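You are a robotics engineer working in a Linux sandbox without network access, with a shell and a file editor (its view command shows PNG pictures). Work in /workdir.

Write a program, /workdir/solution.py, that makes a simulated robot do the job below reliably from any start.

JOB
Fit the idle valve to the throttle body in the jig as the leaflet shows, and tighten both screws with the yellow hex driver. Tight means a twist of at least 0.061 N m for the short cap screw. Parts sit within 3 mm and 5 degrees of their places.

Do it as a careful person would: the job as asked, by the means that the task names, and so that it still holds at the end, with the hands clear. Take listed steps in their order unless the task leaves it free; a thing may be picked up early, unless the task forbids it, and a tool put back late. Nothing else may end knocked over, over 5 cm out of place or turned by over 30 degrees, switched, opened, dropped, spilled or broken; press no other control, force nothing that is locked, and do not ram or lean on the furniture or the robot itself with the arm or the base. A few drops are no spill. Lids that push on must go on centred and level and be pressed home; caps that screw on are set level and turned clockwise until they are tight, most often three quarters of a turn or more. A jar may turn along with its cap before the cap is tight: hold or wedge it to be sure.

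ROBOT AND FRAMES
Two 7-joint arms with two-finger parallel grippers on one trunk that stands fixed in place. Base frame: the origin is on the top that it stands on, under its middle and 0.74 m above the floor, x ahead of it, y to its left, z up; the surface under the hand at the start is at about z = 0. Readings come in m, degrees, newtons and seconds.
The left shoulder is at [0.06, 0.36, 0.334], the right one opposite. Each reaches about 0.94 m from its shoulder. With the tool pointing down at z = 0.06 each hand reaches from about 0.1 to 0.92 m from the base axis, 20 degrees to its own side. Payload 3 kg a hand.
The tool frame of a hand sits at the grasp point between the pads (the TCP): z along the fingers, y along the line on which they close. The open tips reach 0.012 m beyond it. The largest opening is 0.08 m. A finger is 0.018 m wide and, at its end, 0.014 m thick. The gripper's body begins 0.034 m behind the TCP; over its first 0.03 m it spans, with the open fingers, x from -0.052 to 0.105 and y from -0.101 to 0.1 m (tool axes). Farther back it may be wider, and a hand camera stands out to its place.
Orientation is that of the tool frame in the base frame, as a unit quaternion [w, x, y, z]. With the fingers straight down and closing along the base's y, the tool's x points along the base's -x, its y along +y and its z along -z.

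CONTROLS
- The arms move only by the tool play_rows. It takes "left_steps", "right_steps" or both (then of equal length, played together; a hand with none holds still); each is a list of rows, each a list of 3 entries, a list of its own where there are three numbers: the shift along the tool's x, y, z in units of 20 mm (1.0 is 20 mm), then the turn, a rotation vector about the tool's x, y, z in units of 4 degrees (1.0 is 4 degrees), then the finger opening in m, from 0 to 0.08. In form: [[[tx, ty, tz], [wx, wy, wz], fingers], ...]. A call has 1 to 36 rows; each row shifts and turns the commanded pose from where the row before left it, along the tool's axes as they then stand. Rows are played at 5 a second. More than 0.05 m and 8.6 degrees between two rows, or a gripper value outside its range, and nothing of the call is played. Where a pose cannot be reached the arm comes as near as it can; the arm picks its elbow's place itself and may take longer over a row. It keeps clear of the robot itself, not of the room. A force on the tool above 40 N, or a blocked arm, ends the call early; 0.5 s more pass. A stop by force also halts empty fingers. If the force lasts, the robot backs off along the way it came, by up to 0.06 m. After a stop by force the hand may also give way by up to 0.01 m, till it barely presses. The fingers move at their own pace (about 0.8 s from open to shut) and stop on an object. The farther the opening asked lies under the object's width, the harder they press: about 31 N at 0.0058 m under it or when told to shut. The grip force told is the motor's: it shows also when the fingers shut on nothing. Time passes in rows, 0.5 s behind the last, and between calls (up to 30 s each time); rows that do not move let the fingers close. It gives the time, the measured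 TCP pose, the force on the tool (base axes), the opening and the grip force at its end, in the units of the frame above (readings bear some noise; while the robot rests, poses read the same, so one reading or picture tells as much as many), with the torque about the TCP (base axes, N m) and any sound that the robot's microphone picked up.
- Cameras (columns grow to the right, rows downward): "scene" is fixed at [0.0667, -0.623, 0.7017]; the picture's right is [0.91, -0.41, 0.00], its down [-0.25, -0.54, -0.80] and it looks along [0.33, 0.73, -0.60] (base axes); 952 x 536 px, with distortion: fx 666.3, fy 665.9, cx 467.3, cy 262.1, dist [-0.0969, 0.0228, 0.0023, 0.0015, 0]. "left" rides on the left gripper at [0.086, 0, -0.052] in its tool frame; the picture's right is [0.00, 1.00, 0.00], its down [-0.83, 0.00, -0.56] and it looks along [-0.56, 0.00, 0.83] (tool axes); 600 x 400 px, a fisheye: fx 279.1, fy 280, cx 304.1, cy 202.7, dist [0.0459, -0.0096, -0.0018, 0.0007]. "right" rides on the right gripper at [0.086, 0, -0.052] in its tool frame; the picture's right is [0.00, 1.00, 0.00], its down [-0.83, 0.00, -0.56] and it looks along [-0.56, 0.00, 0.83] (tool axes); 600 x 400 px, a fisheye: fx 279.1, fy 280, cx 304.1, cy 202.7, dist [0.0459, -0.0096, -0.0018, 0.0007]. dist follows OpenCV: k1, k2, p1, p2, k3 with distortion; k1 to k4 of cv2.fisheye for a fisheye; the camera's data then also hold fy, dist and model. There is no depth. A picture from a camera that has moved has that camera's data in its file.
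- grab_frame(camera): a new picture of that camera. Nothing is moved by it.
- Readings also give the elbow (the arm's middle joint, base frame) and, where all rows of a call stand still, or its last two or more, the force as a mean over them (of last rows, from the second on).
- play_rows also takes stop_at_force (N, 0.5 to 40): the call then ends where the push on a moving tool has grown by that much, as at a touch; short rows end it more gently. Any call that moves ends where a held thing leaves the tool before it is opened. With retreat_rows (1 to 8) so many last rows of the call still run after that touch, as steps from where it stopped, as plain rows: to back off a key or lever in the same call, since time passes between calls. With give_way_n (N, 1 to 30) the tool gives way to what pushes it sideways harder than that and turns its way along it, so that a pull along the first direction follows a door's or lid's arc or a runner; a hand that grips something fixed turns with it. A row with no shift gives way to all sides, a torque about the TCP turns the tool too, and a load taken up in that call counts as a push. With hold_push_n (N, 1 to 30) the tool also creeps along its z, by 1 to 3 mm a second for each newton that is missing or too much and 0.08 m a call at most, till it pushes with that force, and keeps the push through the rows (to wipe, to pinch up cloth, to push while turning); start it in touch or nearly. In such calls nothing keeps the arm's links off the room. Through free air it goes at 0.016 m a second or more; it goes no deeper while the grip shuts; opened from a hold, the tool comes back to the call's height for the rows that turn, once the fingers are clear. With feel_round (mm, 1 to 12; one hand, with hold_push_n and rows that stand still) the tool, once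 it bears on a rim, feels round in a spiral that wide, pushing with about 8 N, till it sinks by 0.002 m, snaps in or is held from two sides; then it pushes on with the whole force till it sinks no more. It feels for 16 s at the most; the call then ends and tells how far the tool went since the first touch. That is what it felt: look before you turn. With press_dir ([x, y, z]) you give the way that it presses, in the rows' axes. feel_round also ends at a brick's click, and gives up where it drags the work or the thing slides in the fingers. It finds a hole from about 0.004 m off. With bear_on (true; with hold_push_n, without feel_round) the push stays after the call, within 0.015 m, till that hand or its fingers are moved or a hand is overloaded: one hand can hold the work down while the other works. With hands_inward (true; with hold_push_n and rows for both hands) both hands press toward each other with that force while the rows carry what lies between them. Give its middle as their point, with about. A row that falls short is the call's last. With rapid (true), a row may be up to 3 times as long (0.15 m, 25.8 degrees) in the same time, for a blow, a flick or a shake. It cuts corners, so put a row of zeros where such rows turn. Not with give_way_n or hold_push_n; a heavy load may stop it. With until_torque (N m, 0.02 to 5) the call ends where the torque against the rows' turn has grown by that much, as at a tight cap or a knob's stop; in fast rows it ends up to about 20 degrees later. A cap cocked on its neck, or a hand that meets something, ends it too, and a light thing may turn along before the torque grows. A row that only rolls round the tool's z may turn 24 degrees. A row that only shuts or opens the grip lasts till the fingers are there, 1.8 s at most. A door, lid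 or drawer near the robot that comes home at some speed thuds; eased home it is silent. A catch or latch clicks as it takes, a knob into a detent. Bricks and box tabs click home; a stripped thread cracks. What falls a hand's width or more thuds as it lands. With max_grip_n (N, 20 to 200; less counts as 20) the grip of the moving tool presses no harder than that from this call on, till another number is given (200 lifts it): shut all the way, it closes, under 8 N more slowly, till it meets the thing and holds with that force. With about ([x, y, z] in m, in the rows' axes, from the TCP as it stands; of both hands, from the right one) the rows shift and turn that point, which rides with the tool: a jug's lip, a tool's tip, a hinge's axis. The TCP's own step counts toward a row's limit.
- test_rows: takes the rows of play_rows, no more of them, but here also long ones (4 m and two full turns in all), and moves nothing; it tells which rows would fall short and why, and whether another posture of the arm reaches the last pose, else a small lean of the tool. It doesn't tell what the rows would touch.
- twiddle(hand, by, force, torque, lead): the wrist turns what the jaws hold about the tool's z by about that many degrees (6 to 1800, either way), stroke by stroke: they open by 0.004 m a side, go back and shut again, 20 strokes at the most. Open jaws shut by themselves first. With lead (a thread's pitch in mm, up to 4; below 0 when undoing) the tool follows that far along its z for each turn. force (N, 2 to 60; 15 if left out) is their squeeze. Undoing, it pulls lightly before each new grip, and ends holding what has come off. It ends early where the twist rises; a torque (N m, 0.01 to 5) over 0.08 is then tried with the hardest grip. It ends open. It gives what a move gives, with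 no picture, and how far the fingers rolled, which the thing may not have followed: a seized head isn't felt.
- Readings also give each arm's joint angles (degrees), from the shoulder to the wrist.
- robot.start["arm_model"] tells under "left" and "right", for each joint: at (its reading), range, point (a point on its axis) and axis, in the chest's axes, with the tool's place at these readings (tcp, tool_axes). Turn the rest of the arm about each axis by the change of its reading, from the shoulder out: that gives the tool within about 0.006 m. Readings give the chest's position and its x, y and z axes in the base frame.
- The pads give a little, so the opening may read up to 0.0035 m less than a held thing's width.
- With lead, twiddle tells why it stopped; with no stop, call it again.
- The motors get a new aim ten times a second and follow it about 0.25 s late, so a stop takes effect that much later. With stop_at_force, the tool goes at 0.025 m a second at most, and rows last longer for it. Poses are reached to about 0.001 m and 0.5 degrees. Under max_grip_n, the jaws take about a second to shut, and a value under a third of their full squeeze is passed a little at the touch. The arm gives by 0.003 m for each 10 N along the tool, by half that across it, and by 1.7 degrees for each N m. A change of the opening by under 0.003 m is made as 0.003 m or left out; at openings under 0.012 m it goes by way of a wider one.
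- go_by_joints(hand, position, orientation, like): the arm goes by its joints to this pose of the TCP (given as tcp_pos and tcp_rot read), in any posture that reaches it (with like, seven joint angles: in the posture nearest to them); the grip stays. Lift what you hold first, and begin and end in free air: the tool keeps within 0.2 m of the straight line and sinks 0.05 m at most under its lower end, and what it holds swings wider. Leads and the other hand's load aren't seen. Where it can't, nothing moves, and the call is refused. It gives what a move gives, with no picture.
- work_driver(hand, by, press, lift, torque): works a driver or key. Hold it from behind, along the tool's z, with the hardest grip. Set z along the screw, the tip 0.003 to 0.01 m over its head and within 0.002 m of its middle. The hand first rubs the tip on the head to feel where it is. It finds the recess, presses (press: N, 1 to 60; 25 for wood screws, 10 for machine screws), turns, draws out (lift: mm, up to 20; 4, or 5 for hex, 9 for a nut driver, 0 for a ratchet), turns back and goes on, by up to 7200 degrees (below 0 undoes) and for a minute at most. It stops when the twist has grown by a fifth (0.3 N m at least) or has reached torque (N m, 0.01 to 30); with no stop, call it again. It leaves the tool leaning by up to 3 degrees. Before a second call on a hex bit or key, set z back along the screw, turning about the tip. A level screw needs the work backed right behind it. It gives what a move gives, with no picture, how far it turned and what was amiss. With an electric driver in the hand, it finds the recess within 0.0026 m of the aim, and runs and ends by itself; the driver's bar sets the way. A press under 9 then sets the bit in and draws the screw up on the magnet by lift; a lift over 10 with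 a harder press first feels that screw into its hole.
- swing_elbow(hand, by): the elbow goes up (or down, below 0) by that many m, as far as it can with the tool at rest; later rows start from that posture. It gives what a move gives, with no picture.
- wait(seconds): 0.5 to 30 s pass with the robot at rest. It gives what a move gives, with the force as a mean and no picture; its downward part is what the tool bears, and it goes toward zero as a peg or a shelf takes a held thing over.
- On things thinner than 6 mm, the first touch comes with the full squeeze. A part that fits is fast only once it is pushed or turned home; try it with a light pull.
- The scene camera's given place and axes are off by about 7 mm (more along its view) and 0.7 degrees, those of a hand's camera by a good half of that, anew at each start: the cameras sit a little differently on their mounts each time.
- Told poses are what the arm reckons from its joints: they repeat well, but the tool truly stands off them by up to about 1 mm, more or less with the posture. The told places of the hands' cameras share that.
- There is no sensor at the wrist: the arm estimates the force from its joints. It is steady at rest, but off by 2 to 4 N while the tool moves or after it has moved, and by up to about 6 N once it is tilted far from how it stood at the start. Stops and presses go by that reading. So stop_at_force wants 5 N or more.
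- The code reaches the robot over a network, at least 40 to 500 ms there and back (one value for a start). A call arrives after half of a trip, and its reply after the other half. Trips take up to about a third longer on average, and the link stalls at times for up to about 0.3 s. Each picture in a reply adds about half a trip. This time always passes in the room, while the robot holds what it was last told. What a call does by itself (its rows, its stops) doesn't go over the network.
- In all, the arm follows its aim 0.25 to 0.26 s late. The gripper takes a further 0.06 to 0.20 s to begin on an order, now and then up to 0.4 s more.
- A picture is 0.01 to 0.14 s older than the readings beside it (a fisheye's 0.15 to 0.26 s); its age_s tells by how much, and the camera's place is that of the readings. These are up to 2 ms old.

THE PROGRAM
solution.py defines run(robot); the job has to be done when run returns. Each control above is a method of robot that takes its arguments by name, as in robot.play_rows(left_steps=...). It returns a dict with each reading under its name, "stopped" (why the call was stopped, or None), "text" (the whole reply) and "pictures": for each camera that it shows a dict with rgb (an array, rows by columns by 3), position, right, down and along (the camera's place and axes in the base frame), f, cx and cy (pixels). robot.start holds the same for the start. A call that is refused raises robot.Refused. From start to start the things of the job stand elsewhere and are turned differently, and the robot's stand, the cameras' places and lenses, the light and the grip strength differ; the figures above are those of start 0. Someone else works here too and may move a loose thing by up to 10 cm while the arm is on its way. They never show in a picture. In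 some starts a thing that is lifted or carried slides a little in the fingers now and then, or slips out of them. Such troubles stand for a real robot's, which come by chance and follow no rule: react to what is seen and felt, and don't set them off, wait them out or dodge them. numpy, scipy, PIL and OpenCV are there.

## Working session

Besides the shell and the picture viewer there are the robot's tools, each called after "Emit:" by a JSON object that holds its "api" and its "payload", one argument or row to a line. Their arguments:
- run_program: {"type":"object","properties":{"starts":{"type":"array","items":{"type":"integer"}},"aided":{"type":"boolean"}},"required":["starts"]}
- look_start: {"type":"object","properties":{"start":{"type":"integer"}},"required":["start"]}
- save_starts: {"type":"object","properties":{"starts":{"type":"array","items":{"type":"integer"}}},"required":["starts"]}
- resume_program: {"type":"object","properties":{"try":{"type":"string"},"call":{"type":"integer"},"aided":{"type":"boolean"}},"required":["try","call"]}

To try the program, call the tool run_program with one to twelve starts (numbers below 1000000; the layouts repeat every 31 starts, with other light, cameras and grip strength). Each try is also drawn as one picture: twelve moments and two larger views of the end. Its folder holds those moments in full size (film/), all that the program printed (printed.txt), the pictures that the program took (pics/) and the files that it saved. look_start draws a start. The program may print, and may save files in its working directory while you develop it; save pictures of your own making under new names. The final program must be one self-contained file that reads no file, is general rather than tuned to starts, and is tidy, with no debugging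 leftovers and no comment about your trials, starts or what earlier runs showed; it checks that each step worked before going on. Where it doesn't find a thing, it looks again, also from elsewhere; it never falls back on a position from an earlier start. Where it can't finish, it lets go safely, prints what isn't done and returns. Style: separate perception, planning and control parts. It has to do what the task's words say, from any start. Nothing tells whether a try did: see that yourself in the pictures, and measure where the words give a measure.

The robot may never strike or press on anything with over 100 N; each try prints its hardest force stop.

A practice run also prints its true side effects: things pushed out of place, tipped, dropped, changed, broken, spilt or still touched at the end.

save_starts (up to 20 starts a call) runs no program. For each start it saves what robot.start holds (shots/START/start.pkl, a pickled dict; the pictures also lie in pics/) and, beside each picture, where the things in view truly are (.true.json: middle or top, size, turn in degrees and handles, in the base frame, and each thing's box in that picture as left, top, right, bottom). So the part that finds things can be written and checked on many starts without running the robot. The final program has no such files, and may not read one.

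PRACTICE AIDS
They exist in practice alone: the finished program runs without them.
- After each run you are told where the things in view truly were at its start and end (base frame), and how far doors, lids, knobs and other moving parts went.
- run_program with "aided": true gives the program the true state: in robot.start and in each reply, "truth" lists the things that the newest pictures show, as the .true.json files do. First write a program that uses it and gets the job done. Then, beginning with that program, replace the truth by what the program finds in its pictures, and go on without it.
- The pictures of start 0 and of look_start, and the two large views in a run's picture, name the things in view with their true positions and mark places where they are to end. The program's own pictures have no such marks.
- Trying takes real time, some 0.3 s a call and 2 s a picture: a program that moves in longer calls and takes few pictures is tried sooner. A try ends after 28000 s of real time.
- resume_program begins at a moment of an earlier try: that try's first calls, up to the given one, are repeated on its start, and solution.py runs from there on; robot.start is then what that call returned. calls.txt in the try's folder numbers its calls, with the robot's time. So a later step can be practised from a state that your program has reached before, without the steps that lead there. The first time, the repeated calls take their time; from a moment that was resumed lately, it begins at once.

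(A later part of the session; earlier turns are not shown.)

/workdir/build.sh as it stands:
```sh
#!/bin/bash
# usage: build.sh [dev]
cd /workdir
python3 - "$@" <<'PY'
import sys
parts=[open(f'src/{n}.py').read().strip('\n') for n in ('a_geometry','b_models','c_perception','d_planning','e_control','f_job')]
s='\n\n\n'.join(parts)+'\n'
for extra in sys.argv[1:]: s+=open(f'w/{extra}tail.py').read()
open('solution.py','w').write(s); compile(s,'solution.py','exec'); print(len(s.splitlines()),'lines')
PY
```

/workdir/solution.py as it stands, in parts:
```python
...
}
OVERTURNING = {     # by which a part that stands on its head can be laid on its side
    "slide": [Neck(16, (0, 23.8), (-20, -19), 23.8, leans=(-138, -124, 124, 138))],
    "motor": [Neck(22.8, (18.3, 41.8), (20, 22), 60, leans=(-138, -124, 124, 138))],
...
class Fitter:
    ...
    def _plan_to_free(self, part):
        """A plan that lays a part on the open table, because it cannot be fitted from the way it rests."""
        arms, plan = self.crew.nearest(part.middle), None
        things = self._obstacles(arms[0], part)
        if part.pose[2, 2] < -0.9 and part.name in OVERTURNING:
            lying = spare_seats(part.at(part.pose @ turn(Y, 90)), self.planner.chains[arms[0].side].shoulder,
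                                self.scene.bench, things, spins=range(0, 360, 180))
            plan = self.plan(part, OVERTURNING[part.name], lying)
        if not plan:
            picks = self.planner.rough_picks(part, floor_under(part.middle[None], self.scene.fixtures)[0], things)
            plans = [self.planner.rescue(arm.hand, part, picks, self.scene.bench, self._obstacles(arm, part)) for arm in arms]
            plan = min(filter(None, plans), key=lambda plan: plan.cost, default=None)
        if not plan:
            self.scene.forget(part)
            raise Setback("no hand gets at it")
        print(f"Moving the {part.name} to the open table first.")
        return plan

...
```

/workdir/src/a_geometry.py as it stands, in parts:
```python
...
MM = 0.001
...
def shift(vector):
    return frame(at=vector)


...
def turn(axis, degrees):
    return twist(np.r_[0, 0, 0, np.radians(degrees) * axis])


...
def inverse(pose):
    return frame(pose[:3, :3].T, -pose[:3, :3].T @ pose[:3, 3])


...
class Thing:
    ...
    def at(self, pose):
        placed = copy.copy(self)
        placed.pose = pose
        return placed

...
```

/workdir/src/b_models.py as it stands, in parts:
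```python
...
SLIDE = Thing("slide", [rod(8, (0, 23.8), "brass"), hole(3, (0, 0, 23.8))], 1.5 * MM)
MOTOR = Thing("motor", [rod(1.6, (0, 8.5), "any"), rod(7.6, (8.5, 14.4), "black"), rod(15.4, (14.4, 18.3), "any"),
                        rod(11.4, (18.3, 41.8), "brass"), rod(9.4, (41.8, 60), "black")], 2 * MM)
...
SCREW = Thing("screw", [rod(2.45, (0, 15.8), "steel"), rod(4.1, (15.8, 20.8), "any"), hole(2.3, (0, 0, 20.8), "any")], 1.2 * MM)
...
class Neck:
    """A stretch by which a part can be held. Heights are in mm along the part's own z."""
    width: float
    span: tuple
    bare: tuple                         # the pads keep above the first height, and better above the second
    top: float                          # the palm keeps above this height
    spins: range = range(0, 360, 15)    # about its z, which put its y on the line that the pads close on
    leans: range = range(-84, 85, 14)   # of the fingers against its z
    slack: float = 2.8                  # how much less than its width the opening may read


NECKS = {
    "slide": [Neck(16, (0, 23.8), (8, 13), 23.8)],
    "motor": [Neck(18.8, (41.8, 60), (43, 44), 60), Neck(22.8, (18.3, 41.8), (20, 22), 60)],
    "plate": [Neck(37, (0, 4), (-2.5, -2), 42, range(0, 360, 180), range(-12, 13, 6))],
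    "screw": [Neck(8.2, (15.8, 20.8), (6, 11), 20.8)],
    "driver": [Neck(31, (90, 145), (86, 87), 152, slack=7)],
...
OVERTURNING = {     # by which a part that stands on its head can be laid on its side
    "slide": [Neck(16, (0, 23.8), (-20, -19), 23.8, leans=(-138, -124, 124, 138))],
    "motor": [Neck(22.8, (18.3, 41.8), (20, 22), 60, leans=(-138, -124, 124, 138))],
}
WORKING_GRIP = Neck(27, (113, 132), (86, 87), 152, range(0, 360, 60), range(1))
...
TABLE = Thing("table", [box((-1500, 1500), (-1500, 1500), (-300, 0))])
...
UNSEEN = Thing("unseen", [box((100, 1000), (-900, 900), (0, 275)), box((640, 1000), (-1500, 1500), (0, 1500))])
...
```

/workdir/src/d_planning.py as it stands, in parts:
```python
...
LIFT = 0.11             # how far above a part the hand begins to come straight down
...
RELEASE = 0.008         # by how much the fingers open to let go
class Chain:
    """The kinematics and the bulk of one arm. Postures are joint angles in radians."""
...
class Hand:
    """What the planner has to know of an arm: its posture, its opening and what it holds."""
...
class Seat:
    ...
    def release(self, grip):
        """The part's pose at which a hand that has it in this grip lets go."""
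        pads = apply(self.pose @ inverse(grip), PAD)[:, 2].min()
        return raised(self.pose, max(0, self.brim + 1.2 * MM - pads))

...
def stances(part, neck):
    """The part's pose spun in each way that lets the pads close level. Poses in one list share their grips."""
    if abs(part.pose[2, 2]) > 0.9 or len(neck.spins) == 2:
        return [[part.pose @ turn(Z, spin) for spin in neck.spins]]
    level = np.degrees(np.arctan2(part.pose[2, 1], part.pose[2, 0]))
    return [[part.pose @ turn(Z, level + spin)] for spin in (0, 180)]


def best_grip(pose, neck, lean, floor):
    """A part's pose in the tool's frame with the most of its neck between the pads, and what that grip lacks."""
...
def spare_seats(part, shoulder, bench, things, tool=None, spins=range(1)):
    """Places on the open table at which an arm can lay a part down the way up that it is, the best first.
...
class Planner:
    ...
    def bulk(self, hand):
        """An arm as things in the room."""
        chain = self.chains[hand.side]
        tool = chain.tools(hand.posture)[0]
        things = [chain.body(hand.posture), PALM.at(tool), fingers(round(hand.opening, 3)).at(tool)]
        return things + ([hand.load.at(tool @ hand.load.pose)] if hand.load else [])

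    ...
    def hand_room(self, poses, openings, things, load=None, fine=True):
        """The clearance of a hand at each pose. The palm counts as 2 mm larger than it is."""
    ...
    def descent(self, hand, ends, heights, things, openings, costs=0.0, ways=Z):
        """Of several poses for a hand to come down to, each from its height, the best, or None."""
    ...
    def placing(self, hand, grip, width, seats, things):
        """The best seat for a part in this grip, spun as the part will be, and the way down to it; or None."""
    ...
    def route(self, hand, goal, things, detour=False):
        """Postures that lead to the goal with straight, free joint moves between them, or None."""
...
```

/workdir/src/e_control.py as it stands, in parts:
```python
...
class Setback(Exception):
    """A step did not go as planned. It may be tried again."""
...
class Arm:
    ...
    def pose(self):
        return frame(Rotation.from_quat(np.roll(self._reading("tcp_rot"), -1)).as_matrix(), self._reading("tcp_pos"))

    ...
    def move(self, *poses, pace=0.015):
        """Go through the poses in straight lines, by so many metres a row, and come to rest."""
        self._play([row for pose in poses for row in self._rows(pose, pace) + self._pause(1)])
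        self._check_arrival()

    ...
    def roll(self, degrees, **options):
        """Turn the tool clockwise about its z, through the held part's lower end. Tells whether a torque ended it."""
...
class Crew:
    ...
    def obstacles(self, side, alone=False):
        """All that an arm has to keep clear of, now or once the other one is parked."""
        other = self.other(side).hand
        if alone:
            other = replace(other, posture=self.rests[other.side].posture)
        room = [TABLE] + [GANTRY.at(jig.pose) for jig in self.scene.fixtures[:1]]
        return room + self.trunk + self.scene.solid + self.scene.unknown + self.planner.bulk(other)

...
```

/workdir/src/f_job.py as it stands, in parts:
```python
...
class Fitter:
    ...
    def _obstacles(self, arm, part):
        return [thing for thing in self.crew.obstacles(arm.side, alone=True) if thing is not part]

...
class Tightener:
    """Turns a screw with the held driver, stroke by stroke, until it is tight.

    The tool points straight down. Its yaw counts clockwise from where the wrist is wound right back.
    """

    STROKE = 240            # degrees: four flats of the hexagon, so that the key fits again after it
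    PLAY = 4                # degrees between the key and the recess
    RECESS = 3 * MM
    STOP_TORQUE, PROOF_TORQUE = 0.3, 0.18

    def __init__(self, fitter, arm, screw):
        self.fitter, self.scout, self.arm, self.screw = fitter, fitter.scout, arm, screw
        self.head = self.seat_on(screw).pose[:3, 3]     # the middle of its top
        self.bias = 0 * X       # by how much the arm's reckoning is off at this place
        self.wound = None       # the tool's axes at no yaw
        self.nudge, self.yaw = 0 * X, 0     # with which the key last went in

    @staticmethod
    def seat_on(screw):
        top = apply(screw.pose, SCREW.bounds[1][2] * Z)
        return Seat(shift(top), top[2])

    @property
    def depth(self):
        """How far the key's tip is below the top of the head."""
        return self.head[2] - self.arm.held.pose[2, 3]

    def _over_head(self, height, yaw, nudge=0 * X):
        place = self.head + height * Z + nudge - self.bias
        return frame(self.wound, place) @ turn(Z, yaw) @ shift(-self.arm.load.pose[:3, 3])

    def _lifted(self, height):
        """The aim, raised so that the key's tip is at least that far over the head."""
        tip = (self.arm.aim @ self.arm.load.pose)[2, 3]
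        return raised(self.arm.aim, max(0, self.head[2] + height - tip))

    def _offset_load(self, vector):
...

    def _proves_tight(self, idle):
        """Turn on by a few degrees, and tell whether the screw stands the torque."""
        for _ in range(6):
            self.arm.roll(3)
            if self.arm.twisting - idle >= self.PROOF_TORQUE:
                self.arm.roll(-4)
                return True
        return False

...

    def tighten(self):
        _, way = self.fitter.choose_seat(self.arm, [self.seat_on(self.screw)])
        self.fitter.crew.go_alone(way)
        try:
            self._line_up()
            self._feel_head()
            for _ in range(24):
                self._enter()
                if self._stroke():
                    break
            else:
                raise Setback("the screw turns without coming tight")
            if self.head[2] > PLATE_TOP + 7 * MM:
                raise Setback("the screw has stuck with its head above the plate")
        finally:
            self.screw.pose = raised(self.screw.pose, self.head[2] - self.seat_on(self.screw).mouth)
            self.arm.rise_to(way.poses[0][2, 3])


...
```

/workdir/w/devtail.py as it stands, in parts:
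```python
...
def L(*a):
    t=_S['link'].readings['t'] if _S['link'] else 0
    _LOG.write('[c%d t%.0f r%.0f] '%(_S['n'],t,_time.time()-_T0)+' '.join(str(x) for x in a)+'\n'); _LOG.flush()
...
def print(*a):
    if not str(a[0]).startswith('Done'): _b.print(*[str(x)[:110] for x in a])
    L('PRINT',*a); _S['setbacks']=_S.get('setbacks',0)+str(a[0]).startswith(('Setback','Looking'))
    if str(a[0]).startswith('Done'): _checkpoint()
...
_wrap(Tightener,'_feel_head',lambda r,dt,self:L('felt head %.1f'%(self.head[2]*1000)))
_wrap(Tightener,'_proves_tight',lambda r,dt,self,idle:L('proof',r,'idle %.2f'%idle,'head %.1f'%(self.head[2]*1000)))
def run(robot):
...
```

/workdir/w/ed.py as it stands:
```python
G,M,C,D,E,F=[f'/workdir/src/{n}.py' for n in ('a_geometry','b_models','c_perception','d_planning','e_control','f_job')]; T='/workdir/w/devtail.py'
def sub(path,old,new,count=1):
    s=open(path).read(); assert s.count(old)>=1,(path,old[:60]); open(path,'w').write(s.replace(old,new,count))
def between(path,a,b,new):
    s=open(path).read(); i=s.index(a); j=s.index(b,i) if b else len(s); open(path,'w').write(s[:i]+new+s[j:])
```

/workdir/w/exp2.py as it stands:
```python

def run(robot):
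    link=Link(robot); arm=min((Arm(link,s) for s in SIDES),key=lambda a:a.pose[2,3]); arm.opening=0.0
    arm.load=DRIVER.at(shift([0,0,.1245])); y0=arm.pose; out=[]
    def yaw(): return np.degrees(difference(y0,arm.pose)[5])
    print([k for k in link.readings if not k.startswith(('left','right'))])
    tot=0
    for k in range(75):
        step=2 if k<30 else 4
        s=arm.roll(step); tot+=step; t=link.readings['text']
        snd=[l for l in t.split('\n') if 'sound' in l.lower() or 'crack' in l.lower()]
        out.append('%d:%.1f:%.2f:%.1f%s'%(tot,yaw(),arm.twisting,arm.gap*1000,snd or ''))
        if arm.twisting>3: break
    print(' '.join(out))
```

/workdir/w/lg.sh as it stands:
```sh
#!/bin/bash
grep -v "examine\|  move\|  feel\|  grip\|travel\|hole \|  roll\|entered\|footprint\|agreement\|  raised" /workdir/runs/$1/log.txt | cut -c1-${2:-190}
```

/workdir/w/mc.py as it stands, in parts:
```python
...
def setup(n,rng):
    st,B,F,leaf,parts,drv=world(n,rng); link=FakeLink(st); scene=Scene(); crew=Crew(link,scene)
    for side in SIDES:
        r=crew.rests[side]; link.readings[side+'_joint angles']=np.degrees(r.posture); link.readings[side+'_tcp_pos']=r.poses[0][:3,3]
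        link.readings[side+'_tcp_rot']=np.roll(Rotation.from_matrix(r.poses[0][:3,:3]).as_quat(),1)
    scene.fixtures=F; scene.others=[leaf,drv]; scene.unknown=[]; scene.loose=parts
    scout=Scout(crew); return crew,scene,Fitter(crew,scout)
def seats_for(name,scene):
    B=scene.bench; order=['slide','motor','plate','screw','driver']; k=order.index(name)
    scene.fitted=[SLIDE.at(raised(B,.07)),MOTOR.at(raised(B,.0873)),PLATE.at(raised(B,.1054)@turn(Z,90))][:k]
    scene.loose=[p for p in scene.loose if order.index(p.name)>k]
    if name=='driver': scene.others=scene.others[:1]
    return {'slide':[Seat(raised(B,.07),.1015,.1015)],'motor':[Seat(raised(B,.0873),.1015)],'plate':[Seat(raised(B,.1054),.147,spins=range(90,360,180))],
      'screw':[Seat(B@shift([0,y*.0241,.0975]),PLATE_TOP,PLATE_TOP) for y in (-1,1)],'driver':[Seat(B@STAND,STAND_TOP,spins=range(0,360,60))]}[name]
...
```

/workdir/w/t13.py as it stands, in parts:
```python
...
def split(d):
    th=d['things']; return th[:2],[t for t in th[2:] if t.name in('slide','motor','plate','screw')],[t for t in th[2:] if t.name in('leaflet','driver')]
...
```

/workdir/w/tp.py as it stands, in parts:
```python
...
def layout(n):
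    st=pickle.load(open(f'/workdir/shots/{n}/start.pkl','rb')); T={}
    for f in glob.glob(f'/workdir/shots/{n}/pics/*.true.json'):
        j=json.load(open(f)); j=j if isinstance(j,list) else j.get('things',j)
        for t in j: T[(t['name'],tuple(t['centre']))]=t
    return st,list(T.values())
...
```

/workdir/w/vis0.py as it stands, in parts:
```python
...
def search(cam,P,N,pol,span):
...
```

Emit:
{"api": "resume_program", "payload": {
  "try": "036_start76",
  "call": 697
}}

```text
start 76: the program ran to its end; ended at 1590 s after 75 calls; force stops 1, the hardest at 40 N; side effects: idle driver is still touched; picture: runs/041_start76/film.png
truly, at the start (base frame, m): valve slide middle [0.204, 0.179, 0.012], turned -97.0 degrees; stepper motor middle [0.436, 0.093, 0.03], turned 83.0 degrees; retaining plate middle [0.29, 0.225, 0.016], turned -90.0 degrees; short cap screw middle [0.289, -0.245, 0.003], turned -80.0 degrees; short cap screw middle [0.354, -0.153, 0.003], turned -73.0 degrees; idle valve leaflet middle [0.603, -0.022, 0.133], turned -93.0 degrees; small hex driver middle [0.4, -0.235, 0.08], turned -90.0 degrees
truly, at the end (base frame, m): stepper motor middle [0.36, 0.025, 0.117], turned 63.0 degrees; retaining plate middle [0.36, 0.025, 0.107], turned -89.0 degrees; short cap screw middle [0.36, 0.049, 0.104], turned -146.0 degrees; short cap screw middle [0.36, 0.001, 0.104], turned 116.0 degrees; small hex driver middle [0.359, 0.048, 0.187], turned -170.0 degrees; idle valve leaflet middle [0.603, -0.022, 0.133], turned -93.0 degrees
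['stopped', 'text', 't', 'chest position', 'chest axes', 'stops so far', 'pictures', 'arm_model']
2:2.0:0.46:0.0 4:3.9:0.54:0.0 6:6.1:0.47:0.0 8:7.9:0.32:0.0 10:10.1:0.41:0.0 12:12.1:0.37:0.0 14:14.1:0.41:0.0 16:16.0:0.43:0.0 18:18.1:0.53:0.0 20:20.1:0.43:0.0 22:22.1:0.42:0.0 24:24.1:0.29:0.0 26:26.1:0.47:0.0 28:28.1:0.43:0.0 30:29.8:0.38:0.0 32:32.1:0.49:0.0 34:34.3:0.44:0.0 36:35.8:0.47:0.0 38:37.8:0.42:0.0 40:40.0:0.33:0.0 42:42.0:0.45:0.0 44:44.0:0.40:0.0 46:46.2:0.34:0.0 48:46.5:0.57:0.0 50:46.6:0.56:0.0 52:46.1:0.47:0.0 54:46.1:0.47:0.0 56:46.5:0.37:0.0 58:46.5:0.43:0.0 60:46.4:0.43:0.0 64:46.4:0.44:0.0 68:46.4:0.42:0.0 72:46.4:0.43:0.0 76:46.4:0.42:0.0 80:46.4:0.43:0.0 84:46.4:0.43:0.0 88:46.4:0.44:0.0 92:46.4:0.44:0.0 96:46.4:0.43:0.0 100:46.4:0.43:0.0 104:46.4:0.43:0.0 108:46.4:0.42:0.0 112:46.4:0.43:0.0 116:46.4:0.43:0.0 120:46.4:0.43:0.0 124:46.4:0.44:0.0 128:46.4:0.42:0.0 132:46.4:0.42:0.0 136:46.4:0.43:0.0 140:46.4:0.43:0.0 144:46.4:0.42:0.0 148:46.4:0.43:0.0 152:46.4:0.43:0.0 156:46.4:0.43:0.0 160:46.4:0.42:0.0 164:46.4:0.43:0.0 168:46.4:0.43:0.0 172:46.4:0.42:0.0 176:46.4:0.42:0.0 180:46.4:0.43:0.0 184:46.4:0.43:0.0 188:46.4:0.43:0.0 192:46.4:0.43:0.0 196:46.4:0.43:0.0 200:46.4:0.43:0.0 204:46.4:0.43:0.0 208:46.4:0.43:0.0 212:46.4:0.43:0.0 216:46.4:0.43:0.0 220:46.4:0.43:0.0 224:46.4:0.42:0.0 228:46.4:0.43:0.0 232:46.4:0.41:0.0 236:46.4:0.43:0.0 240:46.4:0.43:0.0
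```

```bash
cd /workdir/w && cat > t45.py <<'EOF'
from mc import *
D=Dev('036_start33'); S=D.scene(1); rng=np.random.default_rng(0)
crew,scene,fit=setup(2,rng); scene.fixtures=S['fixtures']; scene.others=S['others']; scene.loose=[t for t in S['loose'] if t.name!='slide']
B=scene.bench; P=crew.planner
for model,pos in ((SLIDE,(.1555,.455,.0237)),(MOTOR,(.1555,.455,.06))):
  part=model.at(B@shift(pos)@turn(X,180)); scene.loose.insert(0,part)
  arm=crew.arms['left']; things=fit._obstacles(arm,part)
  lying=spare_seats(part.at(part.pose@turn(Y,90)),P.chains['left'].shoulder,B,things,spins=range(0,360,180))
  neck=OVERTURNING[model.name][0]
  for lean in (124,138,150,-124,-138):
    grip,lack=best_grip(part.pose,neck,lean,0); poses=stances(part,neck)[0]; w=neck.width*MM
    ends=np.array(poses)@inverse(grip)
    pick=P.descent(arm.hand,ends,LIFT,things+[part],w+12*MM)
    seats=[replace(s,pose=s.pose@turn(Z,spin)) for s in lying[:1] for spin in s.spins]
    rel=np.array([s.release(grip) for s in seats])@inverse(grip)
    print(lean,round(lack,2),p6(grip)[:3],'pickroom',(P.hand_room(ends[:1],w+12*MM,things+[part])*1000).round(1),bool(pick),'placeroom',(P.hand_room(rel,w+RELEASE,things)*1000).round(1),rel[:,2,2].round(2),bool(P.placing(arm.hand,grip,w,lying,things)))
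  scene.loose.pop(0)
EOF
python3 t45.py
```

```text
124 0.18 [ 8.87  0.   -2.15] pickroom [-6.7] False placeroom [-147.8   -4.7] [ 0.83 -0.83] False
138 0.16 [ 6.46  0.   -4.84] pickroom [0.6] True placeroom [-129.9  -32. ] [ 0.67 -0.67] False
150 0.17 [ 5.95  0.   -5.81] pickroom [0.6] True placeroom [-108.5  -53.9] [ 0.5 -0.5] False
-124 0.18 [-8.87  0.   -2.15] pickroom [-47.3] False placeroom [   1.2 -151.4] [-0.83  0.83] True
-138 0.16 [-6.46  0.   -4.84] pickroom [-21.] False placeroom [   1.2 -140.4] [-0.67  0.67] True
124 0.21 [ 27.91   0.   -18.3 ] pickroom [3.7] True placeroom [-144.1   -4.4] [ 0.83 -0.83] False
138 0.19 [ 23.61   0.   -23.83] pickroom [4.] True placeroom [-128.   -30.2] [ 0.67 -0.67] False
150 0.19 [ 17.03   0.   -28.02] pickroom [3.5] True placeroom [-105.6  -52.1] [ 0.5 -0.5] False
-124 0.21 [-27.91   0.   -18.3 ] pickroom [-35.8] False placeroom [   1.6 -147.8] [-0.83  0.83] True
-138 0.19 [-23.61   0.   -23.83] pickroom [-10.3] False placeroom [   3.  -138.5] [-0.67  0.67] True
```

```bash
cd /workdir && python3 - <<'EOF'
exec(open('w/ed.py').read())
sub(M,'''by which a part that stands on its head can be laid on its side''','''by which a part that stands on its head can be tipped onto its side''')
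sub(M,'leans=(-138, -124, 124, 138)','leans=range(150, 211, 10)',2)
sub(F,'part.pose @ turn(Y, 90)','part.pose @ turn(Y, 60)')
sub('/workdir/w/exp2.py','key=lambda a:a.pose[2,3]','key=lambda a:abs(a.gap-.0266)')
sub('/workdir/w/exp2.py','arm.twisting>3:','arm.twisting>3 or tot>150:')
EOF
./build.sh && cat w/exp2.py >> solution.py; cd w; cat > t45.py <<'EOF'
from mc import *
D=Dev('036_start33'); S=D.scene(1); rng=np.random.default_rng(0)
for model,pos in ((SLIDE,(.1555,.455,.0237)),(SLIDE,(-.114,.168,.0237)),(MOTOR,(-.114,.168,.06)),(SLIDE,(-.07,-.1,.0237))):
    crew,scene,fit=setup(2,rng); scene.fixtures=S['fixtures']; scene.others=S['others']; scene.loose=[t for t in S['loose'] if t.name not in('slide',model.name)]
    B=scene.bench; part=model.at(B@shift(pos)@turn(X,180)); scene.loose.insert(0,part); t0=time.time()
    r=fit._plan_to_free(part); print(r.pick.side,round(r.cost,1),p6(r.grip)[:3],'lean %.0f'%np.degrees(np.arctan2(-r.grip[0,2],-r.grip[2,2])),r.seats[0].pose[:3,2].round(1),'%.0fs'%(time.time()-t0))
EOF
python3 t45.py
```

```text
2319 lines
Moving the slide to the open table first.
left 3.2 [ 5.95  0.   -5.81] lean 150 [ 0.9  0.  -0.5] 5s
Moving the slide to the open table first.
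left 3.5 [-2.07  0.   -8.72] lean -170 [ 0.9  0.  -0.5] 5s
Moving the motor to the open table first.
left 4.7 [ -5.22   0.   -30.09] lean -170 [ 0.9  0.  -0.5] 7s
Moving the slide to the open table first.
left 3.8 [ 1.68  0.06 -9.95] lean -173 [-0. -0. -1.] 10s
```

Emit:
{"api": "resume_program", "payload": {
  "try": "036_start76",
  "call": 697
}}

```text
start 76: the program ran to its end; ended at 1568 s after 53 calls; force stops 0; side effects: idle driver is still touched; picture: runs/042_start76/film.png
truly, at the start (base frame, m): valve slide middle [0.204, 0.179, 0.012], turned -97.0 degrees; stepper motor middle [0.436, 0.093, 0.03], turned 83.0 degrees; retaining plate middle [0.29, 0.225, 0.016], turned -90.0 degrees; short cap screw middle [0.289, -0.245, 0.003], turned -80.0 degrees; short cap screw middle [0.354, -0.153, 0.003], turned -73.0 degrees; idle valve leaflet middle [0.603, -0.022, 0.133], turned -93.0 degrees; small hex driver middle [0.4, -0.235, 0.08], turned -90.0 degrees
truly, at the end (base frame, m): stepper motor middle [0.36, 0.025, 0.117], turned 63.0 degrees; retaining plate middle [0.36, 0.025, 0.107], turned -89.0 degrees; short cap screw middle [0.36, 0.049, 0.104], turned 96.0 degrees; short cap screw middle [0.36, 0.001, 0.104], turned 116.0 degrees; small hex driver middle [0.36, 0.049, 0.187], turned 56.0 degrees; idle valve leaflet middle [0.603, -0.022, 0.133], turned -93.0 degrees
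['stopped', 'text', 't', 'chest position', 'chest axes', 'stops so far', 'pictures', 'arm_model']
2:2.0:0.04:26.6 4:3.8:0.09:26.6 6:5.9:0.00:26.6 8:7.9:0.10:26.6 10:10.0:0.06:26.6 12:11.8:-0.01:26.6 14:13.8:0.04:26.6 16:16.0:0.01:26.6 18:17.8:0.02:26.6 20:19.9:-0.07:26.6 22:21.7:-0.03:26.6 24:23.7:-0.05:26.6 26:25.9:-0.06:26.6 28:27.6:-0.03:26.6 30:29.7:-0.00:26.6 32:31.7:0.06:26.6 34:33.7:0.16:26.6 36:36.0:0.18:26.6 38:37.7:0.25:26.6 40:39.8:0.20:26.6 42:41.4:0.24:26.6 44:43.6:0.15:26.6 46:45.6:0.18:26.6 48:47.6:0.27:26.6 50:49.5:0.25:26.6 52:51.6:0.23:26.6 54:53.6:0.38:26.6 56:55.2:0.42:26.6 58:57.3:0.33:26.6 60:59.2:0.36:26.6 64:63.4:0.40:26.6 68:67.3:0.51:26.6 72:71.4:0.47:26.6 76:75.2:0.37:26.6 80:79.0:0.38:26.6 84:83.0:0.23:26.6 88:87.1:0.27:26.6 92:91.0:0.37:27.0 96:95.0:0.48:27.0 100:99.0:0.43:27.0 104:102.9:0.42:27.0 108:107.2:0.53:27.0 112:110.8:0.62:27.0 116:114.6:0.78:27.0 120:119.0:0.71:27.0 124:122.8:0.77:27.0 128:127.4:0.58:27.0 132:131.6:0.64:27.4 136:135.8:0.63:27.4 140:137.8:0.55:27.8 144:137.8:0.58:27.8 148:137.8:0.57:27.8 152:137.8:0.43:27.8
```

```bash
cd /workdir && python3 - <<'EOF'
exec(open('w/ed.py').read())
sub(F,'''    STOP_TORQUE, PROOF_TORQUE = 0.3, 0.18
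''','''    LAST_YAW = 312          # the wrist's end stop is a little farther on
    STOP_TORQUE, PROOF_TORQUE = 0.3, 0.25
''')
sub(F,'''    def _over_head(self''','''    @property
    def turned(self):
        """The yaw of the tool's aim."""
        across, along = self.arm.aim[:3, 0] @ self.wound[:, 1::-1]
        return (np.degrees(np.arctan2(across, along)) + 10) % 360 - 10

    def _over_head(self''')
between(F,'''    def _proves_tight(self''','''    def tighten(self''','''    def _proves_tight(self):
        """Turn on a little and ease off, over and over. The torque reading drifts, so it has to follow that twice running."""
        proofs = 0
        for _ in range(min(8, int((self.LAST_YAW - self.turned) / 5))):
            self.arm.roll(9)
            loaded = self.arm.twisting
            self.arm.roll(-4)
            proofs = proofs + 1 if loaded - self.arm.twisting >= self.PROOF_TORQUE else 0
            if proofs == 2:
                return True
        return False

    def _stroke(self):
        """Turn the screw by one stroke, and wind back. Tells whether it has come tight instead."""
        arm = self.arm
        stopped = arm.roll(self.STROKE + self.PLAY, hold_push_n=5, until_torque=self.STOP_TORQUE)
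        if self.depth > self.RECESS + 2.5 * MM:
            raise Setback("the key went down beside the head")
        self.head[2] -= self.depth - self.RECESS * (self.depth > 0.6 * self.RECESS)
        if stopped and self._proves_tight():
            return True
        self.yaw = (self.turned - self.PLAY) % 60
        arm.move(self._lifted(4 * MM) @ turn(Z, -3), pace=3 * MM)
        arm.roll(self.yaw - self.turned)
        return False

''')
sub(T,'''lambda r,dt,self,idle:L('proof',r,'idle %.2f'%idle,''','''lambda r,dt,self:L('proof',r,''')
EOF
grep -n -B22 -A14 "STOP" runs/036_start76/log.txt | cut -c1-260 | grep -v examine | head -50
```

```text
100-[c96 t201 r317] stock [('plate', [292.0, 228.0, 6.0]), ('motor', [436.0, 92.0, 31.0]), ('slide', [149.0, 102.0, 12.0]), ('screw', [355.0, -152.0, 4.0]), ('screw', [289.0, -245.0, 3.0])] 58s
101-[c98 t236 r334]    travel left [159.  52.  76.] cost 1.2 [ 52.  10.  15. 151.  11.  48. -68.] off 2 16.7s
102-[c100 t240 r338]    travel left [179.  17.  54.] cost 2.0 [ 52.  16.  11. 147.  28.  42.  10.] off 1 1.9s
105-[c101 t240 r340]    hole 0.30
106-[c101 t240 r340]    hole 0.30
107-[c101 t240 r340]    hole 0.30
108-[c101 t240 r340]    hole 0.30
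109-[c101 t240 r340] inspect slide [-211.64   76.13    0.76] ax[ 0.3 -0.2 57.3] x2 22s
110-[c101 t240 r344] plan slide ('left', 'cost 3.4', 'open 28', 'grip', array([-16.46,   0.  ,  20.34]), 'lean -42', 'tilt 42', 'pickcost 1.7') 4s
111-[c102 t247 r347]   grip 28.0 -> 28.5 0.1
112-[c103 t248 r348]    travel left [151. 101. 137.] cost 1.7 [ 49.  -1.   9. 154.  22.  67.  14.] off 0 1.0s
113-[c104 t252 r350]   feel left 0.2  tcp [-210.61   74.85   67.04] ax[-34.2  18.2 -42.2] x152 err[-0.36 -0.48  0.16] F[-0.6 -0.7  1.1] gap 28.5
114-[c105 t252 r352] last look [ 0.18  0.06 -0.  ] like 0.75
115-[c107 t256 r354]   feel left -0.2  tcp [-210.21   75.05   38.64] ax[-34.2  18.2 -42.2] x152 err[-0.04 -0.39 -0.21] F[-1.3 -1.1 -0.1] gap 28.5
116-[c108 t258 r355]   feel left -0.2  tcp [-210.31   75.55   26.64] ax[-34.2  18.2 -42.2] x152 err[-0.2   0.12 -0.25] F[-0.5 -1.2  0.1] gap 28.5
117:[c109 t259 r356] STOP play_rows stopped in row 1 (left hand): the force on the tool passed its limit at 40 N (the readings are from after the stop); the commanded pose is now the measured one
118-[c109 t259 r356]   raised stopped in row 1 (left hand): the force on the tool passed its limit at 40 N (the readings are from after the stop); the commanded pose is now the measured one
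119-[c110 t260 r357]   grip 28.0 -> 28.1 0.0
120-[c112 t264 r360] PRINT Setback with the slide: stopped in row 1 (left hand): the force on the tool passed its limit at 40 N (the readings are from after the stop); the commanded pose is now the measured one
121-[c114 t269 r363]    travel left [300. 520. 380.] cost 1.3 [-30. -51.  -3. 154.  -2.  76. -31.] off 0 2.8s
122-[c118 t276 r368]    travel left [159.  52.  76.] cost 1.0 [ 29.  12.  36. 151.   5.  48. -64.] off 1 4.2s
123-[c121 t282 r373]    travel left [200.  69.  67.] cost 2.0 [ 45.  17.  17. 144.  -2.  58.  74.] off 2 4.1s
126-[c122 t282 r376]    hole -0.30
127-[c122 t282 r376]    hole -0.30
128-[c122 t282 r376]    hole -0.30
129-[c122 t282 r376]    hole -0.30
130-[c122 t282 r376] inspect slide [-211.11   76.7     0.8 ] ax[ 0.1 -0.1 57.3] x3 13s
131-[c122 t282 r380] plan slide ('right', 'cost 3.6', 'open 28', 'grip', array([-13.59,   0.  ,  22.01]), 'lean -28', 'tilt 28', 'pickcost 1.9') 5s
--
164-[c166 t368 r472] inspect motor [75.57 67.8   0.75] ax[-0.1 -0.  57.3] x1 25s
165-[c166 t368 r475] plan motor ('left', 'cost 1.9', 'open 31', 'grip', array([-0. ,  0. , 56.4]), 'lean -0', 'tilt 0', 'pickcost 1.1') 3s
166-[c167 t388 r484]   grip 30.8 -> 31.1 0.1
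167-[c168 t391 r486]    travel left [436.  93. 168.] cost 1.1 [ 26.   2.  10. 145.  -1.  34. -68.] off 2 1.7s
168-[c169 t394 r487]   feel left -0.6  tcp [75.19 67.63 96.54] ax[  0.2   0.1 -57.3] x76 err[-0.2  -0.12 -0.61] F[-1.2 -0.2  0.4] gap 31.1
169-[c170 t394 r488] last look [-0.32 -0.83 -0.  ] like 0.73
170-[c172 t398 r490]   feel left -0.5  tcp [75.19 67.13 68.64] ax[  0.3   0.1 -57.3] x76 err[-0.03 -0.07 -0.51] F[-0.9 -0.1  0.3] gap 31.1
171-[c173 t400 r492]   feel left -0.3  tcp [75.39 66.93 56.84] ax[  0.3   0.1 -57.3] x76 err[ 0.14 -0.28 -0.31] F[-0.4  1.7 -0.3] gap 31.1
172-[c174 t402 r493]   grip 0.0 -> 18.1 40.0
173-[c175 t403 r495]   move held [75.64 67.28 15.14] ax[-0.3 -0.1 57.3] x-104 err[ 0.18  0.03 -0.61] F[ 0.1  0.4 -0.7] gap 18.1
174-[c176 t405 r497]   move held [75.14 66.98 40.74] ax[-0.3 -0.1 57.3] x-104 err[-0.35 -0.24 -0.01] F[-0.2  0.3 -1.3] gap 18.1
175-[c177 t407 r499]   move held [ 75.64  67.38 110.94] ax[-0.3 -0.1 57.3] x-104 err[0.1  0.14 0.19] F[ 0.2  1.2 -1.1] gap 18.1
176-[c177 t407 r499] seat [-0.  -0.  87.3] ax[-0.  -0.  57.3] x-120 cost 0.5 0s
177-[c178 t409 r501]    travel left [361.  25. 218.] cost 0.5 [ 31.  -7.  17. 145.   3.  42. -74.] off 1 1.7s
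178-[c182 t419 r515]    travel right [440. -49. 105.] cost 3.6 [ 10.  26.  10. 134.  83.  68. -32.] off 1 12.6s
179-[c185 t424 r522]   feel left -0.7  held [  0.43   0.08 112.44] ax[-0.  -0.  57.3] x-120 err[ 0.43  0.08 -0.7 ] F[ 0.2 -0.3  0. ] gap 18.1
180-[c187 t424 r525] held motor like 0.57 views 2 at [  0.62   0.72 112.65] ax[ 0.2 -0.4 57.3] x-120 change [-0.64 -0.16  0.21 -0.35  0.26 -0.02] 1.2s
181-[c188 t427 r528]   move held [ -0.3    0.07 112.75] ax[-0.   0.2 57.3] x-120 err[-0.29  0.23  0.1 ] F[-0.1 -0.7 -0.2] gap 18.1
182-[c189 t429 r530]   feel left -0.3  held [ -0.4   -0.13 103.85] ax[-0.   0.2 57.3] x-120 err[-0.47  0.   -0.3 ] F[-0.8 -0.4  0.5] gap 18.1
183:[c190 t434 r535]   feel left 2.4 STOPPED held [-0.2  -0.53 88.05] ax[-0.   0.2 57.3] x-120 err[-0.27 -0.4   0.  ] F[-0.1  0.4  1.8] gap 18.1
184-[c191 t435 r537]   grip 27.1 -> 27.0 0.2
```

```bash
cd /workdir && grep -n -B5 -A1 "limit at 40" runs/033_start48/log.txt | cut -c1-220 | head -9; echo; w/lg.sh 036_start42 200 | sed -n '/putting in\|fitting the plate/,$p' | grep -v "^.*roll\|seat \[" | head -48
```

```text
60-[c55 t146 r188]    travel left [234. 245. 137.] cost 2.0 [ 27.  -8.   7. 162.   2.  68.  -1.] off 2 1.2s
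61-[c56 t151 r190]   feel left 0.0  tcp [-75.97 269.86  62.  ] ax[-32.8  20.5 -42.3] x148 err[ 0.05 -0.18  0.03] F[-1.8 -0.7  1.6] gap 28.5
62-[c57 t151 r191] last look [ 0.72  0.38 -0.  ] like 0.87
63-[c59 t155 r193]   feel left 0.0  tcp [-75.47 270.76  39.  ] ax[-32.8  20.5 -42.3] x148 err[0.07 0.39 0.02] F[ 0.3 -2.  -0.8] gap 28.5
64-[c60 t157 r194]   feel left -0.3  tcp [-75.57 270.06  26.7 ] ax[-32.8  20.5 -42.3] x148 err[-0.03 -0.26 -0.32] F[-0.7 -2.8 -0.1] gap 28.5
65:[c61 t158 r195] STOP play_rows stopped in row 1 (left hand): the force on the tool passed its limit at 40 N (the readings are from after the stop); the commanded pose is now the measured one
66:[c61 t158 r195]   raised stopped in row 1 (left hand): the force on the tool passed its limit at 40 N (the readings are from after the stop); the commanded pose is now the measured one
67:[c62 t161 r198] PRINT Setback with the slide: stopped in row 1 (left hand): the force on the tool passed its limit at 40 N (the readings are from after the stop); the commanded pose is now the measured one
68-[c65 t166 r204]    travel left [300. 520. 380.] cost 1.2 [-30. -51.  -3. 155.  -2.  76. -31.] off 0 5.8s

[c363 t788 r920] PRINT Done: fitting the plate.
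[c369 t797 r930] inspect screw [-180.77    5.21    2.42] ax[21.2 52.5  8.5] x158 11s
[c369 t797 r935] plan screw ('right', 'cost 6.2', 'open 20', 'grip', array([-11.67,   0.  ,  19.73]), 'lean -56', 'tilt 25', 'pickcost 2.2') 5s
[c378 t820 r949] last look [ 1.16  0.82 -0.  ] like 0.67
[c394 t850 r984] held screw like 0.56 views 2 at [  0.27  23.56 121.48] ax[-0.1  0.  57.3] x90 change [-0.26 -0.2   0.2  -0.11  0.23 -0.  ] 1.6s
[c409 t873 r1004] seated screw like 0.58 at [ 0.04 24.18 98.11] ax[ 0.3 -0.4 57.3] x90 0.6s
[c418 t890 r1019] inspect screw [-193.41 -205.55    2.22] ax[-17.5 -54.1   6.7] x-18 16s
[c418 t890 r1020] plan screw None 1s
[c418 t890 r1033] PRINT Moving the screw to the open table first.
[c418 t890 r1033] plan screw ('right', 'cost 5.1', 'open 22', 'grip', array([-16.58,  -1.4 ,   1.5 ]), 'lean -131', 'tilt 48', 'pickcost 5.1') 13s
[c422 t912 r1046] last look [ 0.28  0.81 -0.  ] like 0.44
[c429 t923 r1054] STOP play_rows stopped in row 6 (right hand): the held thing left the tool; the commanded pose is now the measured one
[c429 t923 r1054] PRINT Setback with the screw: it slipped out of the fingers
[c431 t928 r1058] PRINT Looking for the screw again.
[c461 t972 r1120] stock [('screw', [247.0, -122.0, 3.0])] 11s
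[c471 t998 r1140] inspect screw [-121.26 -152.36    2.35] ax[47.9 30.6  7.3] x123 20s
[c471 t998 r1141] plan screw ('right', 'cost 9.4', 'open 14', 'grip', array([11.67,  0.  , 20.23]), 'lean 56', 'tilt 27', 'pickcost 4.4') 1s
[c476 t1011 r1148] last look [ 0.96  1.17 -0.  ] like 0.51
[c482 t1021 r1153] PRINT Setback with the screw: the fingers met something on their way down
[c491 t1034 r1167] inspect screw [-121.34 -151.87    2.5 ] ax[48.  30.2  8.2] x122 12s
[c491 t1034 r1168] plan screw ('right', 'cost 9.6', 'open 14', 'grip', array([11.67,  0.  , 19.73]), 'lean 56', 'tilt 26', 'pickcost 4.9') 1s
[c495 t1046 r1176] last look [ 0.9   0.57 -0.  ] like 0.55
[c510 t1072 r1206] held screw like 0.39 views 2 at [  0.16 -23.22 121.01] ax[-0.   0.2 57.3] x120 change [ 0.88 -0.88 -0.26  0.02  0.48 -0.02] 1.3s
[c523 t1096 r1227] seated screw like 0.57 at [ -0.15 -24.    97.95] ax[ 0.1 -0.1 57.3] x120 0.5s
[c523 t1096 r1227] PRINT Done: putting in the screws.
[c531 t1112 r1239] seated driver like 0.69 at [  40.36 -260.2     4.64] ax[-0.  -0.1 57.3] x90 0.6s
[c531 t1112 r1239] plan driver ('left', 'cost 2.7', 'open 39', 'grip', array([ -0. ,   0. , 124.5]), 'lean -0', 'tilt 0', 'pickcost 1.9') 0s
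[c539 t1128 r1249] last look [-0.55 -1.02  0.  ] like 0.61
[c556 t1158 r1287] held driver like 0.35 views 2 at [  0.2   24.26 130.03] ax[ 0.   0.5 57.3] x-110 change [-0.13 -0.17 -0.5   0.06 -0.44  0.03] 1.7s
[c559 t1163 r1295] held driver like 0.56 views 2 at [  0.56  25.89 129.82] ax[-0.  -0.4 57.3] x69 change [ 1.51  0.43 -0.22 -0.16 -0.07 -0.29] 1.7s
[c559 t1163 r1295] lined up bias [ 0.07  0.78 -0.  ] load [ -0.62   0.05 125.2 ] screw [ 0.  24.1 97.5] ax[-0.  -0.  57.3] x90
[c561 t1169 r1301] felt head 118.4
[c602 t1276 r1443] proof True idle 0.04 head 113.4
[c615 t1298 r1476] held driver like 0.47 views 2 at [  0.53 -23.2  130.8 ] ax[ 0.3  0.2 57.3] x-118 change [-0.71 -0.15  0.68  0.17  0.13 -0.68] 1.6s
[c618 t1302 r1484] held driver like 0.52 views 2 at [  0.44 -22.16 131.2 ] ax[-0.2 -0.3 57.3] x63 change [1.03 0.57 0.3  0.1  0.   0.76] 1.7s
[c618 t1302 r1484] lined up bias [-0.01  0.59  0.  ] load [ -0.43   0.18 124.23] screw [  0.  -24.1  97.5] ax[-0.  -0.  57.3] x120
[c620 t1308 r1490] felt head 119.5
[c663 t1414 r1636] proof True idle -0.02 head 114.2
[c664 t1415 r1638] PRINT Done: tightening the screws.
[c673 t1430 r1659] held driver like 0.52 views 2 at [  40.29 -259.57   61.55] ax[ 0.1  0.1 57.3] x-90 change [-0.11  0.12 -0.15 -0.17 -0.09  0.3 ] 1.0s
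[c689 t1467 r1689] seated driver like 0.70 at [  40.52 -259.91    4.82] ax[ 0.5 -1.3 57.3] x90 0.6s
[c689 t1467 r1689] PRINT Done: putting the driver back.
[c691 t1472 r1691] END NoneType: None
```

```bash
cd /workdir && python3 - <<'EOF'
import re,glob
for f in sorted(glob.glob('runs/0[23]*/log.txt')):
    plan=None
    for l in open(f):
        m=re.search(r"plan (\w+) \('(\w+)'.*array\((\[.*?\])\), 'lean (\S+)', 'tilt (\d+)'",l)
        if m: plan=m.groups(); last=None
        if plan and 'feel left' in l: last=re.search(r'F(\[.*?\])',l)[1]
        if plan and plan[0] in('slide','motor') and ('grip 0.0' in l or 'limit at 40' in l):
            g=l.split('] ')[1][:30].strip(); print(f[5:16],plan[0],plan[2].replace(' ',''),'lean',plan[3],'tilt',plan[4],'|',g); plan=None
EOF
```

```text
026_start47 slide [-10.38,0.,23.05] lean -14 tilt 14 | grip 0.0 -> 14.8 21.3
026_start47 motor [-12.31,0.,56.89] lean -14 tilt 14 | grip 0.0 -> 17.6 20.9
027_start1/ slide [-13.59,0.,22.01] lean -28 tilt 28 | grip 0.0 -> 14.8 23.7
027_start1/ motor [-12.31,0.,56.89] lean -14 tilt 14 | grip 0.0 -> 18.2 23.8
027_start47 slide [-10.38,0.,23.05] lean -14 tilt 14 | grip 0.0 -> 15.1 20.8
027_start47 motor [-12.31,0.,56.89] lean -14 tilt 14 | grip 0.0 -> 18.4 20.8
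030_start36 slide [-13.59,0.,22.01] lean -28 tilt 29 | grip 0.0 -> 15.4 22.7
030_start36 slide [-13.59,0.,22.01] lean -28 tilt 29 | grip 0.0 -> 14.5 22.7
030_start36 slide [-8.95,11.35,5.84] lean -127 tilt 22 | grip 0.0 -> 23.8 23.2
030_start36 slide [-19.68,0.,15.07] lean -70 tilt 17 | grip 0.0 -> 14.8 22.6
030_start36 motor [32.11,-15.69,-3.51] lean 103 tilt 6 | grip 0.0 -> 21.7 23.5
030_start39 slide [-0.,0.,23.9] lean -0 tilt 1 | grip 0.0 -> 14.1 43.0
030_start39 slide [6.2,-10.87,6.29] lean 98 tilt 6 | grip 0.0 -> 26.2 43.2
030_start39 slide [19.68,0.,15.07] lean 70 tilt 19 | grip 0.0 -> 14.2 42.9
030_start39 motor [-26.9,0.,52.44] lean -28 tilt 28 | grip 0.0 -> 17.8 42.8
030_start48 slide [-0.,0.,23.9] lean -0 tilt 0 | grip 0.0 -> 15.2 32.0
033_start32 slide [10.38,0.,23.05] lean 14 tilt 14 | grip 0.0 -> 15.2 34.8
033_start32 motor [-12.31,0.,56.89] lean -14 tilt 14 | grip 0.0 -> 17.8 34.5
033_start36 slide [-13.59,0.,22.01] lean -28 tilt 29 | grip 0.0 -> 15.4 23.4
033_start36 slide [2.02,9.37,6.94] lean 119 tilt 27 | grip 0.0 -> 26.1 23.3
033_start39 slide [-0.,0.,23.9] lean -0 tilt 1 | grip 0.0 -> 14.1 43.0
033_start39 motor [-26.9,0.,52.44] lean -28 tilt 28 | grip 0.0 -> 17.4 42.5
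033_start48 slide [-16.46,0.,20.34] lean -42 tilt 42 | STOP play_rows stopped in row
033_start48 slide [10.52,6.13,4.82] lean 92 tilt 5 | grip 0.0 -> 14.8 31.8
033_start48 slide [19.68,0.,15.07] lean 70 tilt 19 | grip 0.0 -> 14.4 32.2
033_start48 motor [-38.06,0.,45.33] lean -42 tilt 42 | grip 0.0 -> 17.9 31.7
035_start36 slide [2.12,-0.76,20.06] lean 27 tilt 28 | grip 0.0 -> 14.8 22.6
035_start36 slide [-0.,0.,23.9] lean -0 tilt 1 | grip 0.0 -> 15.1 22.3
035_start36 motor [39.61,0.03,1.52] lean 99 tilt 9 | grip 0.0 -> 21.5 22.3
035_start36 motor [45.2,0.,37.46] lean 56 tilt 43 | grip 0.0 -> 17.7 23.0
035_start39 slide [-0.,0.,23.9] lean -0 tilt 1 | grip 0.0 -> 14.7 42.8
035_start39 motor [-26.9,0.,52.44] lean -28 tilt 28 | grip 0.0 -> 17.8 43.2
035_start48 slide [10.38,0.,23.05] lean 14 tilt 14 | grip 0.0 -> 14.8 32.0
035_start48 motor [-26.9,0.,52.44] lean -28 tilt 28 | grip 0.0 -> 17.9 32.0
035_start57 slide [17.68,0.,15.07] lean 70 tilt 22 | grip 0.0 -> 14.6 45.1
035_start57 motor [-38.06,0.,45.33] lean -42 tilt 42 | grip 0.0 -> 17.4 45.2
036_start33 slide [-0.,0.,23.9] lean -0 tilt 1 | grip 0.0 -> 15.2 31.1
036_start33 slide [10.86,0.72,8.02] lean 87 tilt 0 | grip 0.0 -> 14.7 31.0
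036_start33 slide [-19.68,0.,15.07] lean -70 tilt 19 | grip 0.0 -> 14.6 31.0
036_start33 slide [-0.6,-0.,-8.5] lean -179 tilt 2 | grip 0.0 -> 15.6 31.4
036_start33 slide [-0.38,-0.,-9.68] lean 177 tilt 2 | grip 0.0 -> 15.9 30.9
036_start33 slide [3.92,0.01,-8.52] lean 178 tilt 1 | grip 0.0 -> 15.6 30.7
036_start33 slide [0.8,-0.03,-10.35] lean 180 tilt 0 | grip 0.0 -> 15.5 31.2
036_start33 slide [-2.17,0.,-9.25] lean 180 tilt 0 | grip 0.0 -> 15.9 31.2
036_start33 slide [1.86,0.01,-8.91] lean 179 tilt 0 | grip 0.0 -> 15.7 31.0
036_start33 slide [3.53,0.07,-8.49] lean 179 tilt 1 | grip 0.0 -> 15.9 31.2
036_start33 slide [-0.53,-0.02,-8.66] lean 170 tilt 10 | grip 0.0 -> 15.9 30.7
036_start33 slide [-19.68,0.,15.07] lean -70 tilt 19 | grip 0.0 -> 14.7 31.0
036_start33 motor [44.7,0.,37.96] lean 56 tilt 43 | grip 0.0 -> 17.4 30.8
036_start40 slide [-13.59,0.,22.01] lean -28 tilt 28 | grip 0.0 -> 14.8 26.0
036_start40 motor [-0.,0.,56.4] lean -0 tilt 0 | grip 0.0 -> 17.9 25.6
036_start42 slide [-0.,0.,23.9] lean -0 tilt 1 | grip 0.0 -> 14.3 33.8
036_start42 motor [-31.9,5.89,0.13] lean -97 tilt 7 | grip 0.0 -> 21.5 34.2
036_start42 motor [1.02,-29.83,6.22] lean 101 tilt 17 | grip 0.0 -> 59.7 34.3
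036_start42 motor [51.33,0.,24.41] lean 70 tilt 28 | grip 0.0 -> 17.5 34.1
036_start42 motor [-31.24,0.,15.28] lean -70 tilt 28 | grip 0.0 -> 21.5 34.0
036_start76 slide [-16.46,0.,20.34] lean -42 tilt 42 | STOP play_rows stopped in row
036_start76 slide [-13.59,0.,22.01] lean -28 tilt 28 | grip 0.0 -> 14.1 40.6
036_start76 motor [-0.,0.,56.4] lean -0 tilt 0 | grip 0.0 -> 18.1 40.0
```

```bash
cd /workdir && python3 - <<'EOF'
exec(open('w/ed.py').read())
sub(M,'''"slide": [Neck(16, (0, 23.8), (8, 13), 23.8)],''','''"slide": [Neck(16, (0, 23.8), (8, 13), 23.8, leans=(-84, -70, -56, -28, -14, 0, 14, 28, 56, 70, 84))],''')
sub(M,'''    leans: range = range(-84, 85, 14)   #''','''    leans: tuple = range(-84, 85, 14)   #''')
EOF
cd w && cat > t46.py <<'EOF'
from mc import *
import builtins; pr=builtins.print; builtins.print=lambda *a:None
for n in map(int,sys.argv[1:]):
    rng=np.random.default_rng(n); crew,scene,fit=setup(n,rng); P=crew.planner; st=layout(n)[0]; line=f'{n}'; t0=time.time()
    # start -> rest
    for side in ('right','left'):
        o='left' if side=='right' else 'right'; oq=np.radians(st[o+'_joint angles']) if side=='right' else Chain.REST
        r=P.route(Hand(side,np.radians(st[side+'_joint angles']),.08),Chain.REST,[TABLE,UNSEEN]+crew.trunk+P.bulk(Hand(o,oq,.08))); line+=' r%s'%(r and len(r))
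    parts=list(scene.loose); drv=scene.others[1]
    for p in parts:
        scene.loose=list(parts); seats=seats_for(p.name,scene); scene.loose=[p]+scene.loose
        plan=fit.plan(p,NECKS[p.name],seats); how=''
        if not plan:
            try: plan=fit._plan_to_free(p); how='*'
            except Setback: how='NONE'
        r=plan and P.route(Hand(plan.pick.side,Chain.REST,plan.opening),plan.pick.posture,crew.obstacles(plan.pick.side))
        line+=f' | {p.name[:2]}{how} '+(f'{plan.pick.side[0]}{plan.cost:.1f} r{r and len(r)}' if plan else '')
    scene.loose=[]; seats_for('screw',scene); B=scene.bench
    for y in (-1,1):
        plan=fit.plan(drv,[WORKING_GRIP],[Tightener.seat_on(SCREW.at(B@shift([0,y*.0241,.0975])))])
        r=plan and P.route(Hand(plan.pick.side,Chain.REST,plan.opening),plan.pick.posture,crew.obstacles(plan.pick.side))
        line+=' | drv '+(f'{plan.pick.side[0]}{plan.cost:.1f} r{r and len(r)}' if plan else 'NONE')
    pr(line,'%.0fs'%(time.time()-t0),flush=True)
EOF
(python3 t46.py 9 5 0 1 2 3 4 6 7 8 10 11 12 13 14 15 > o1.txt 2>&1 &); python3 t46.py 16 17 18 19 20 21 22 23 24 25 26 27 28 29 30 > o2.txt 2>&1; sleep 45; cat o1.txt o2.txt
```

```text
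Still running in the background as job /tmp/bash_jobs.1000/12bf685f4ac4 (pid 8846).
```

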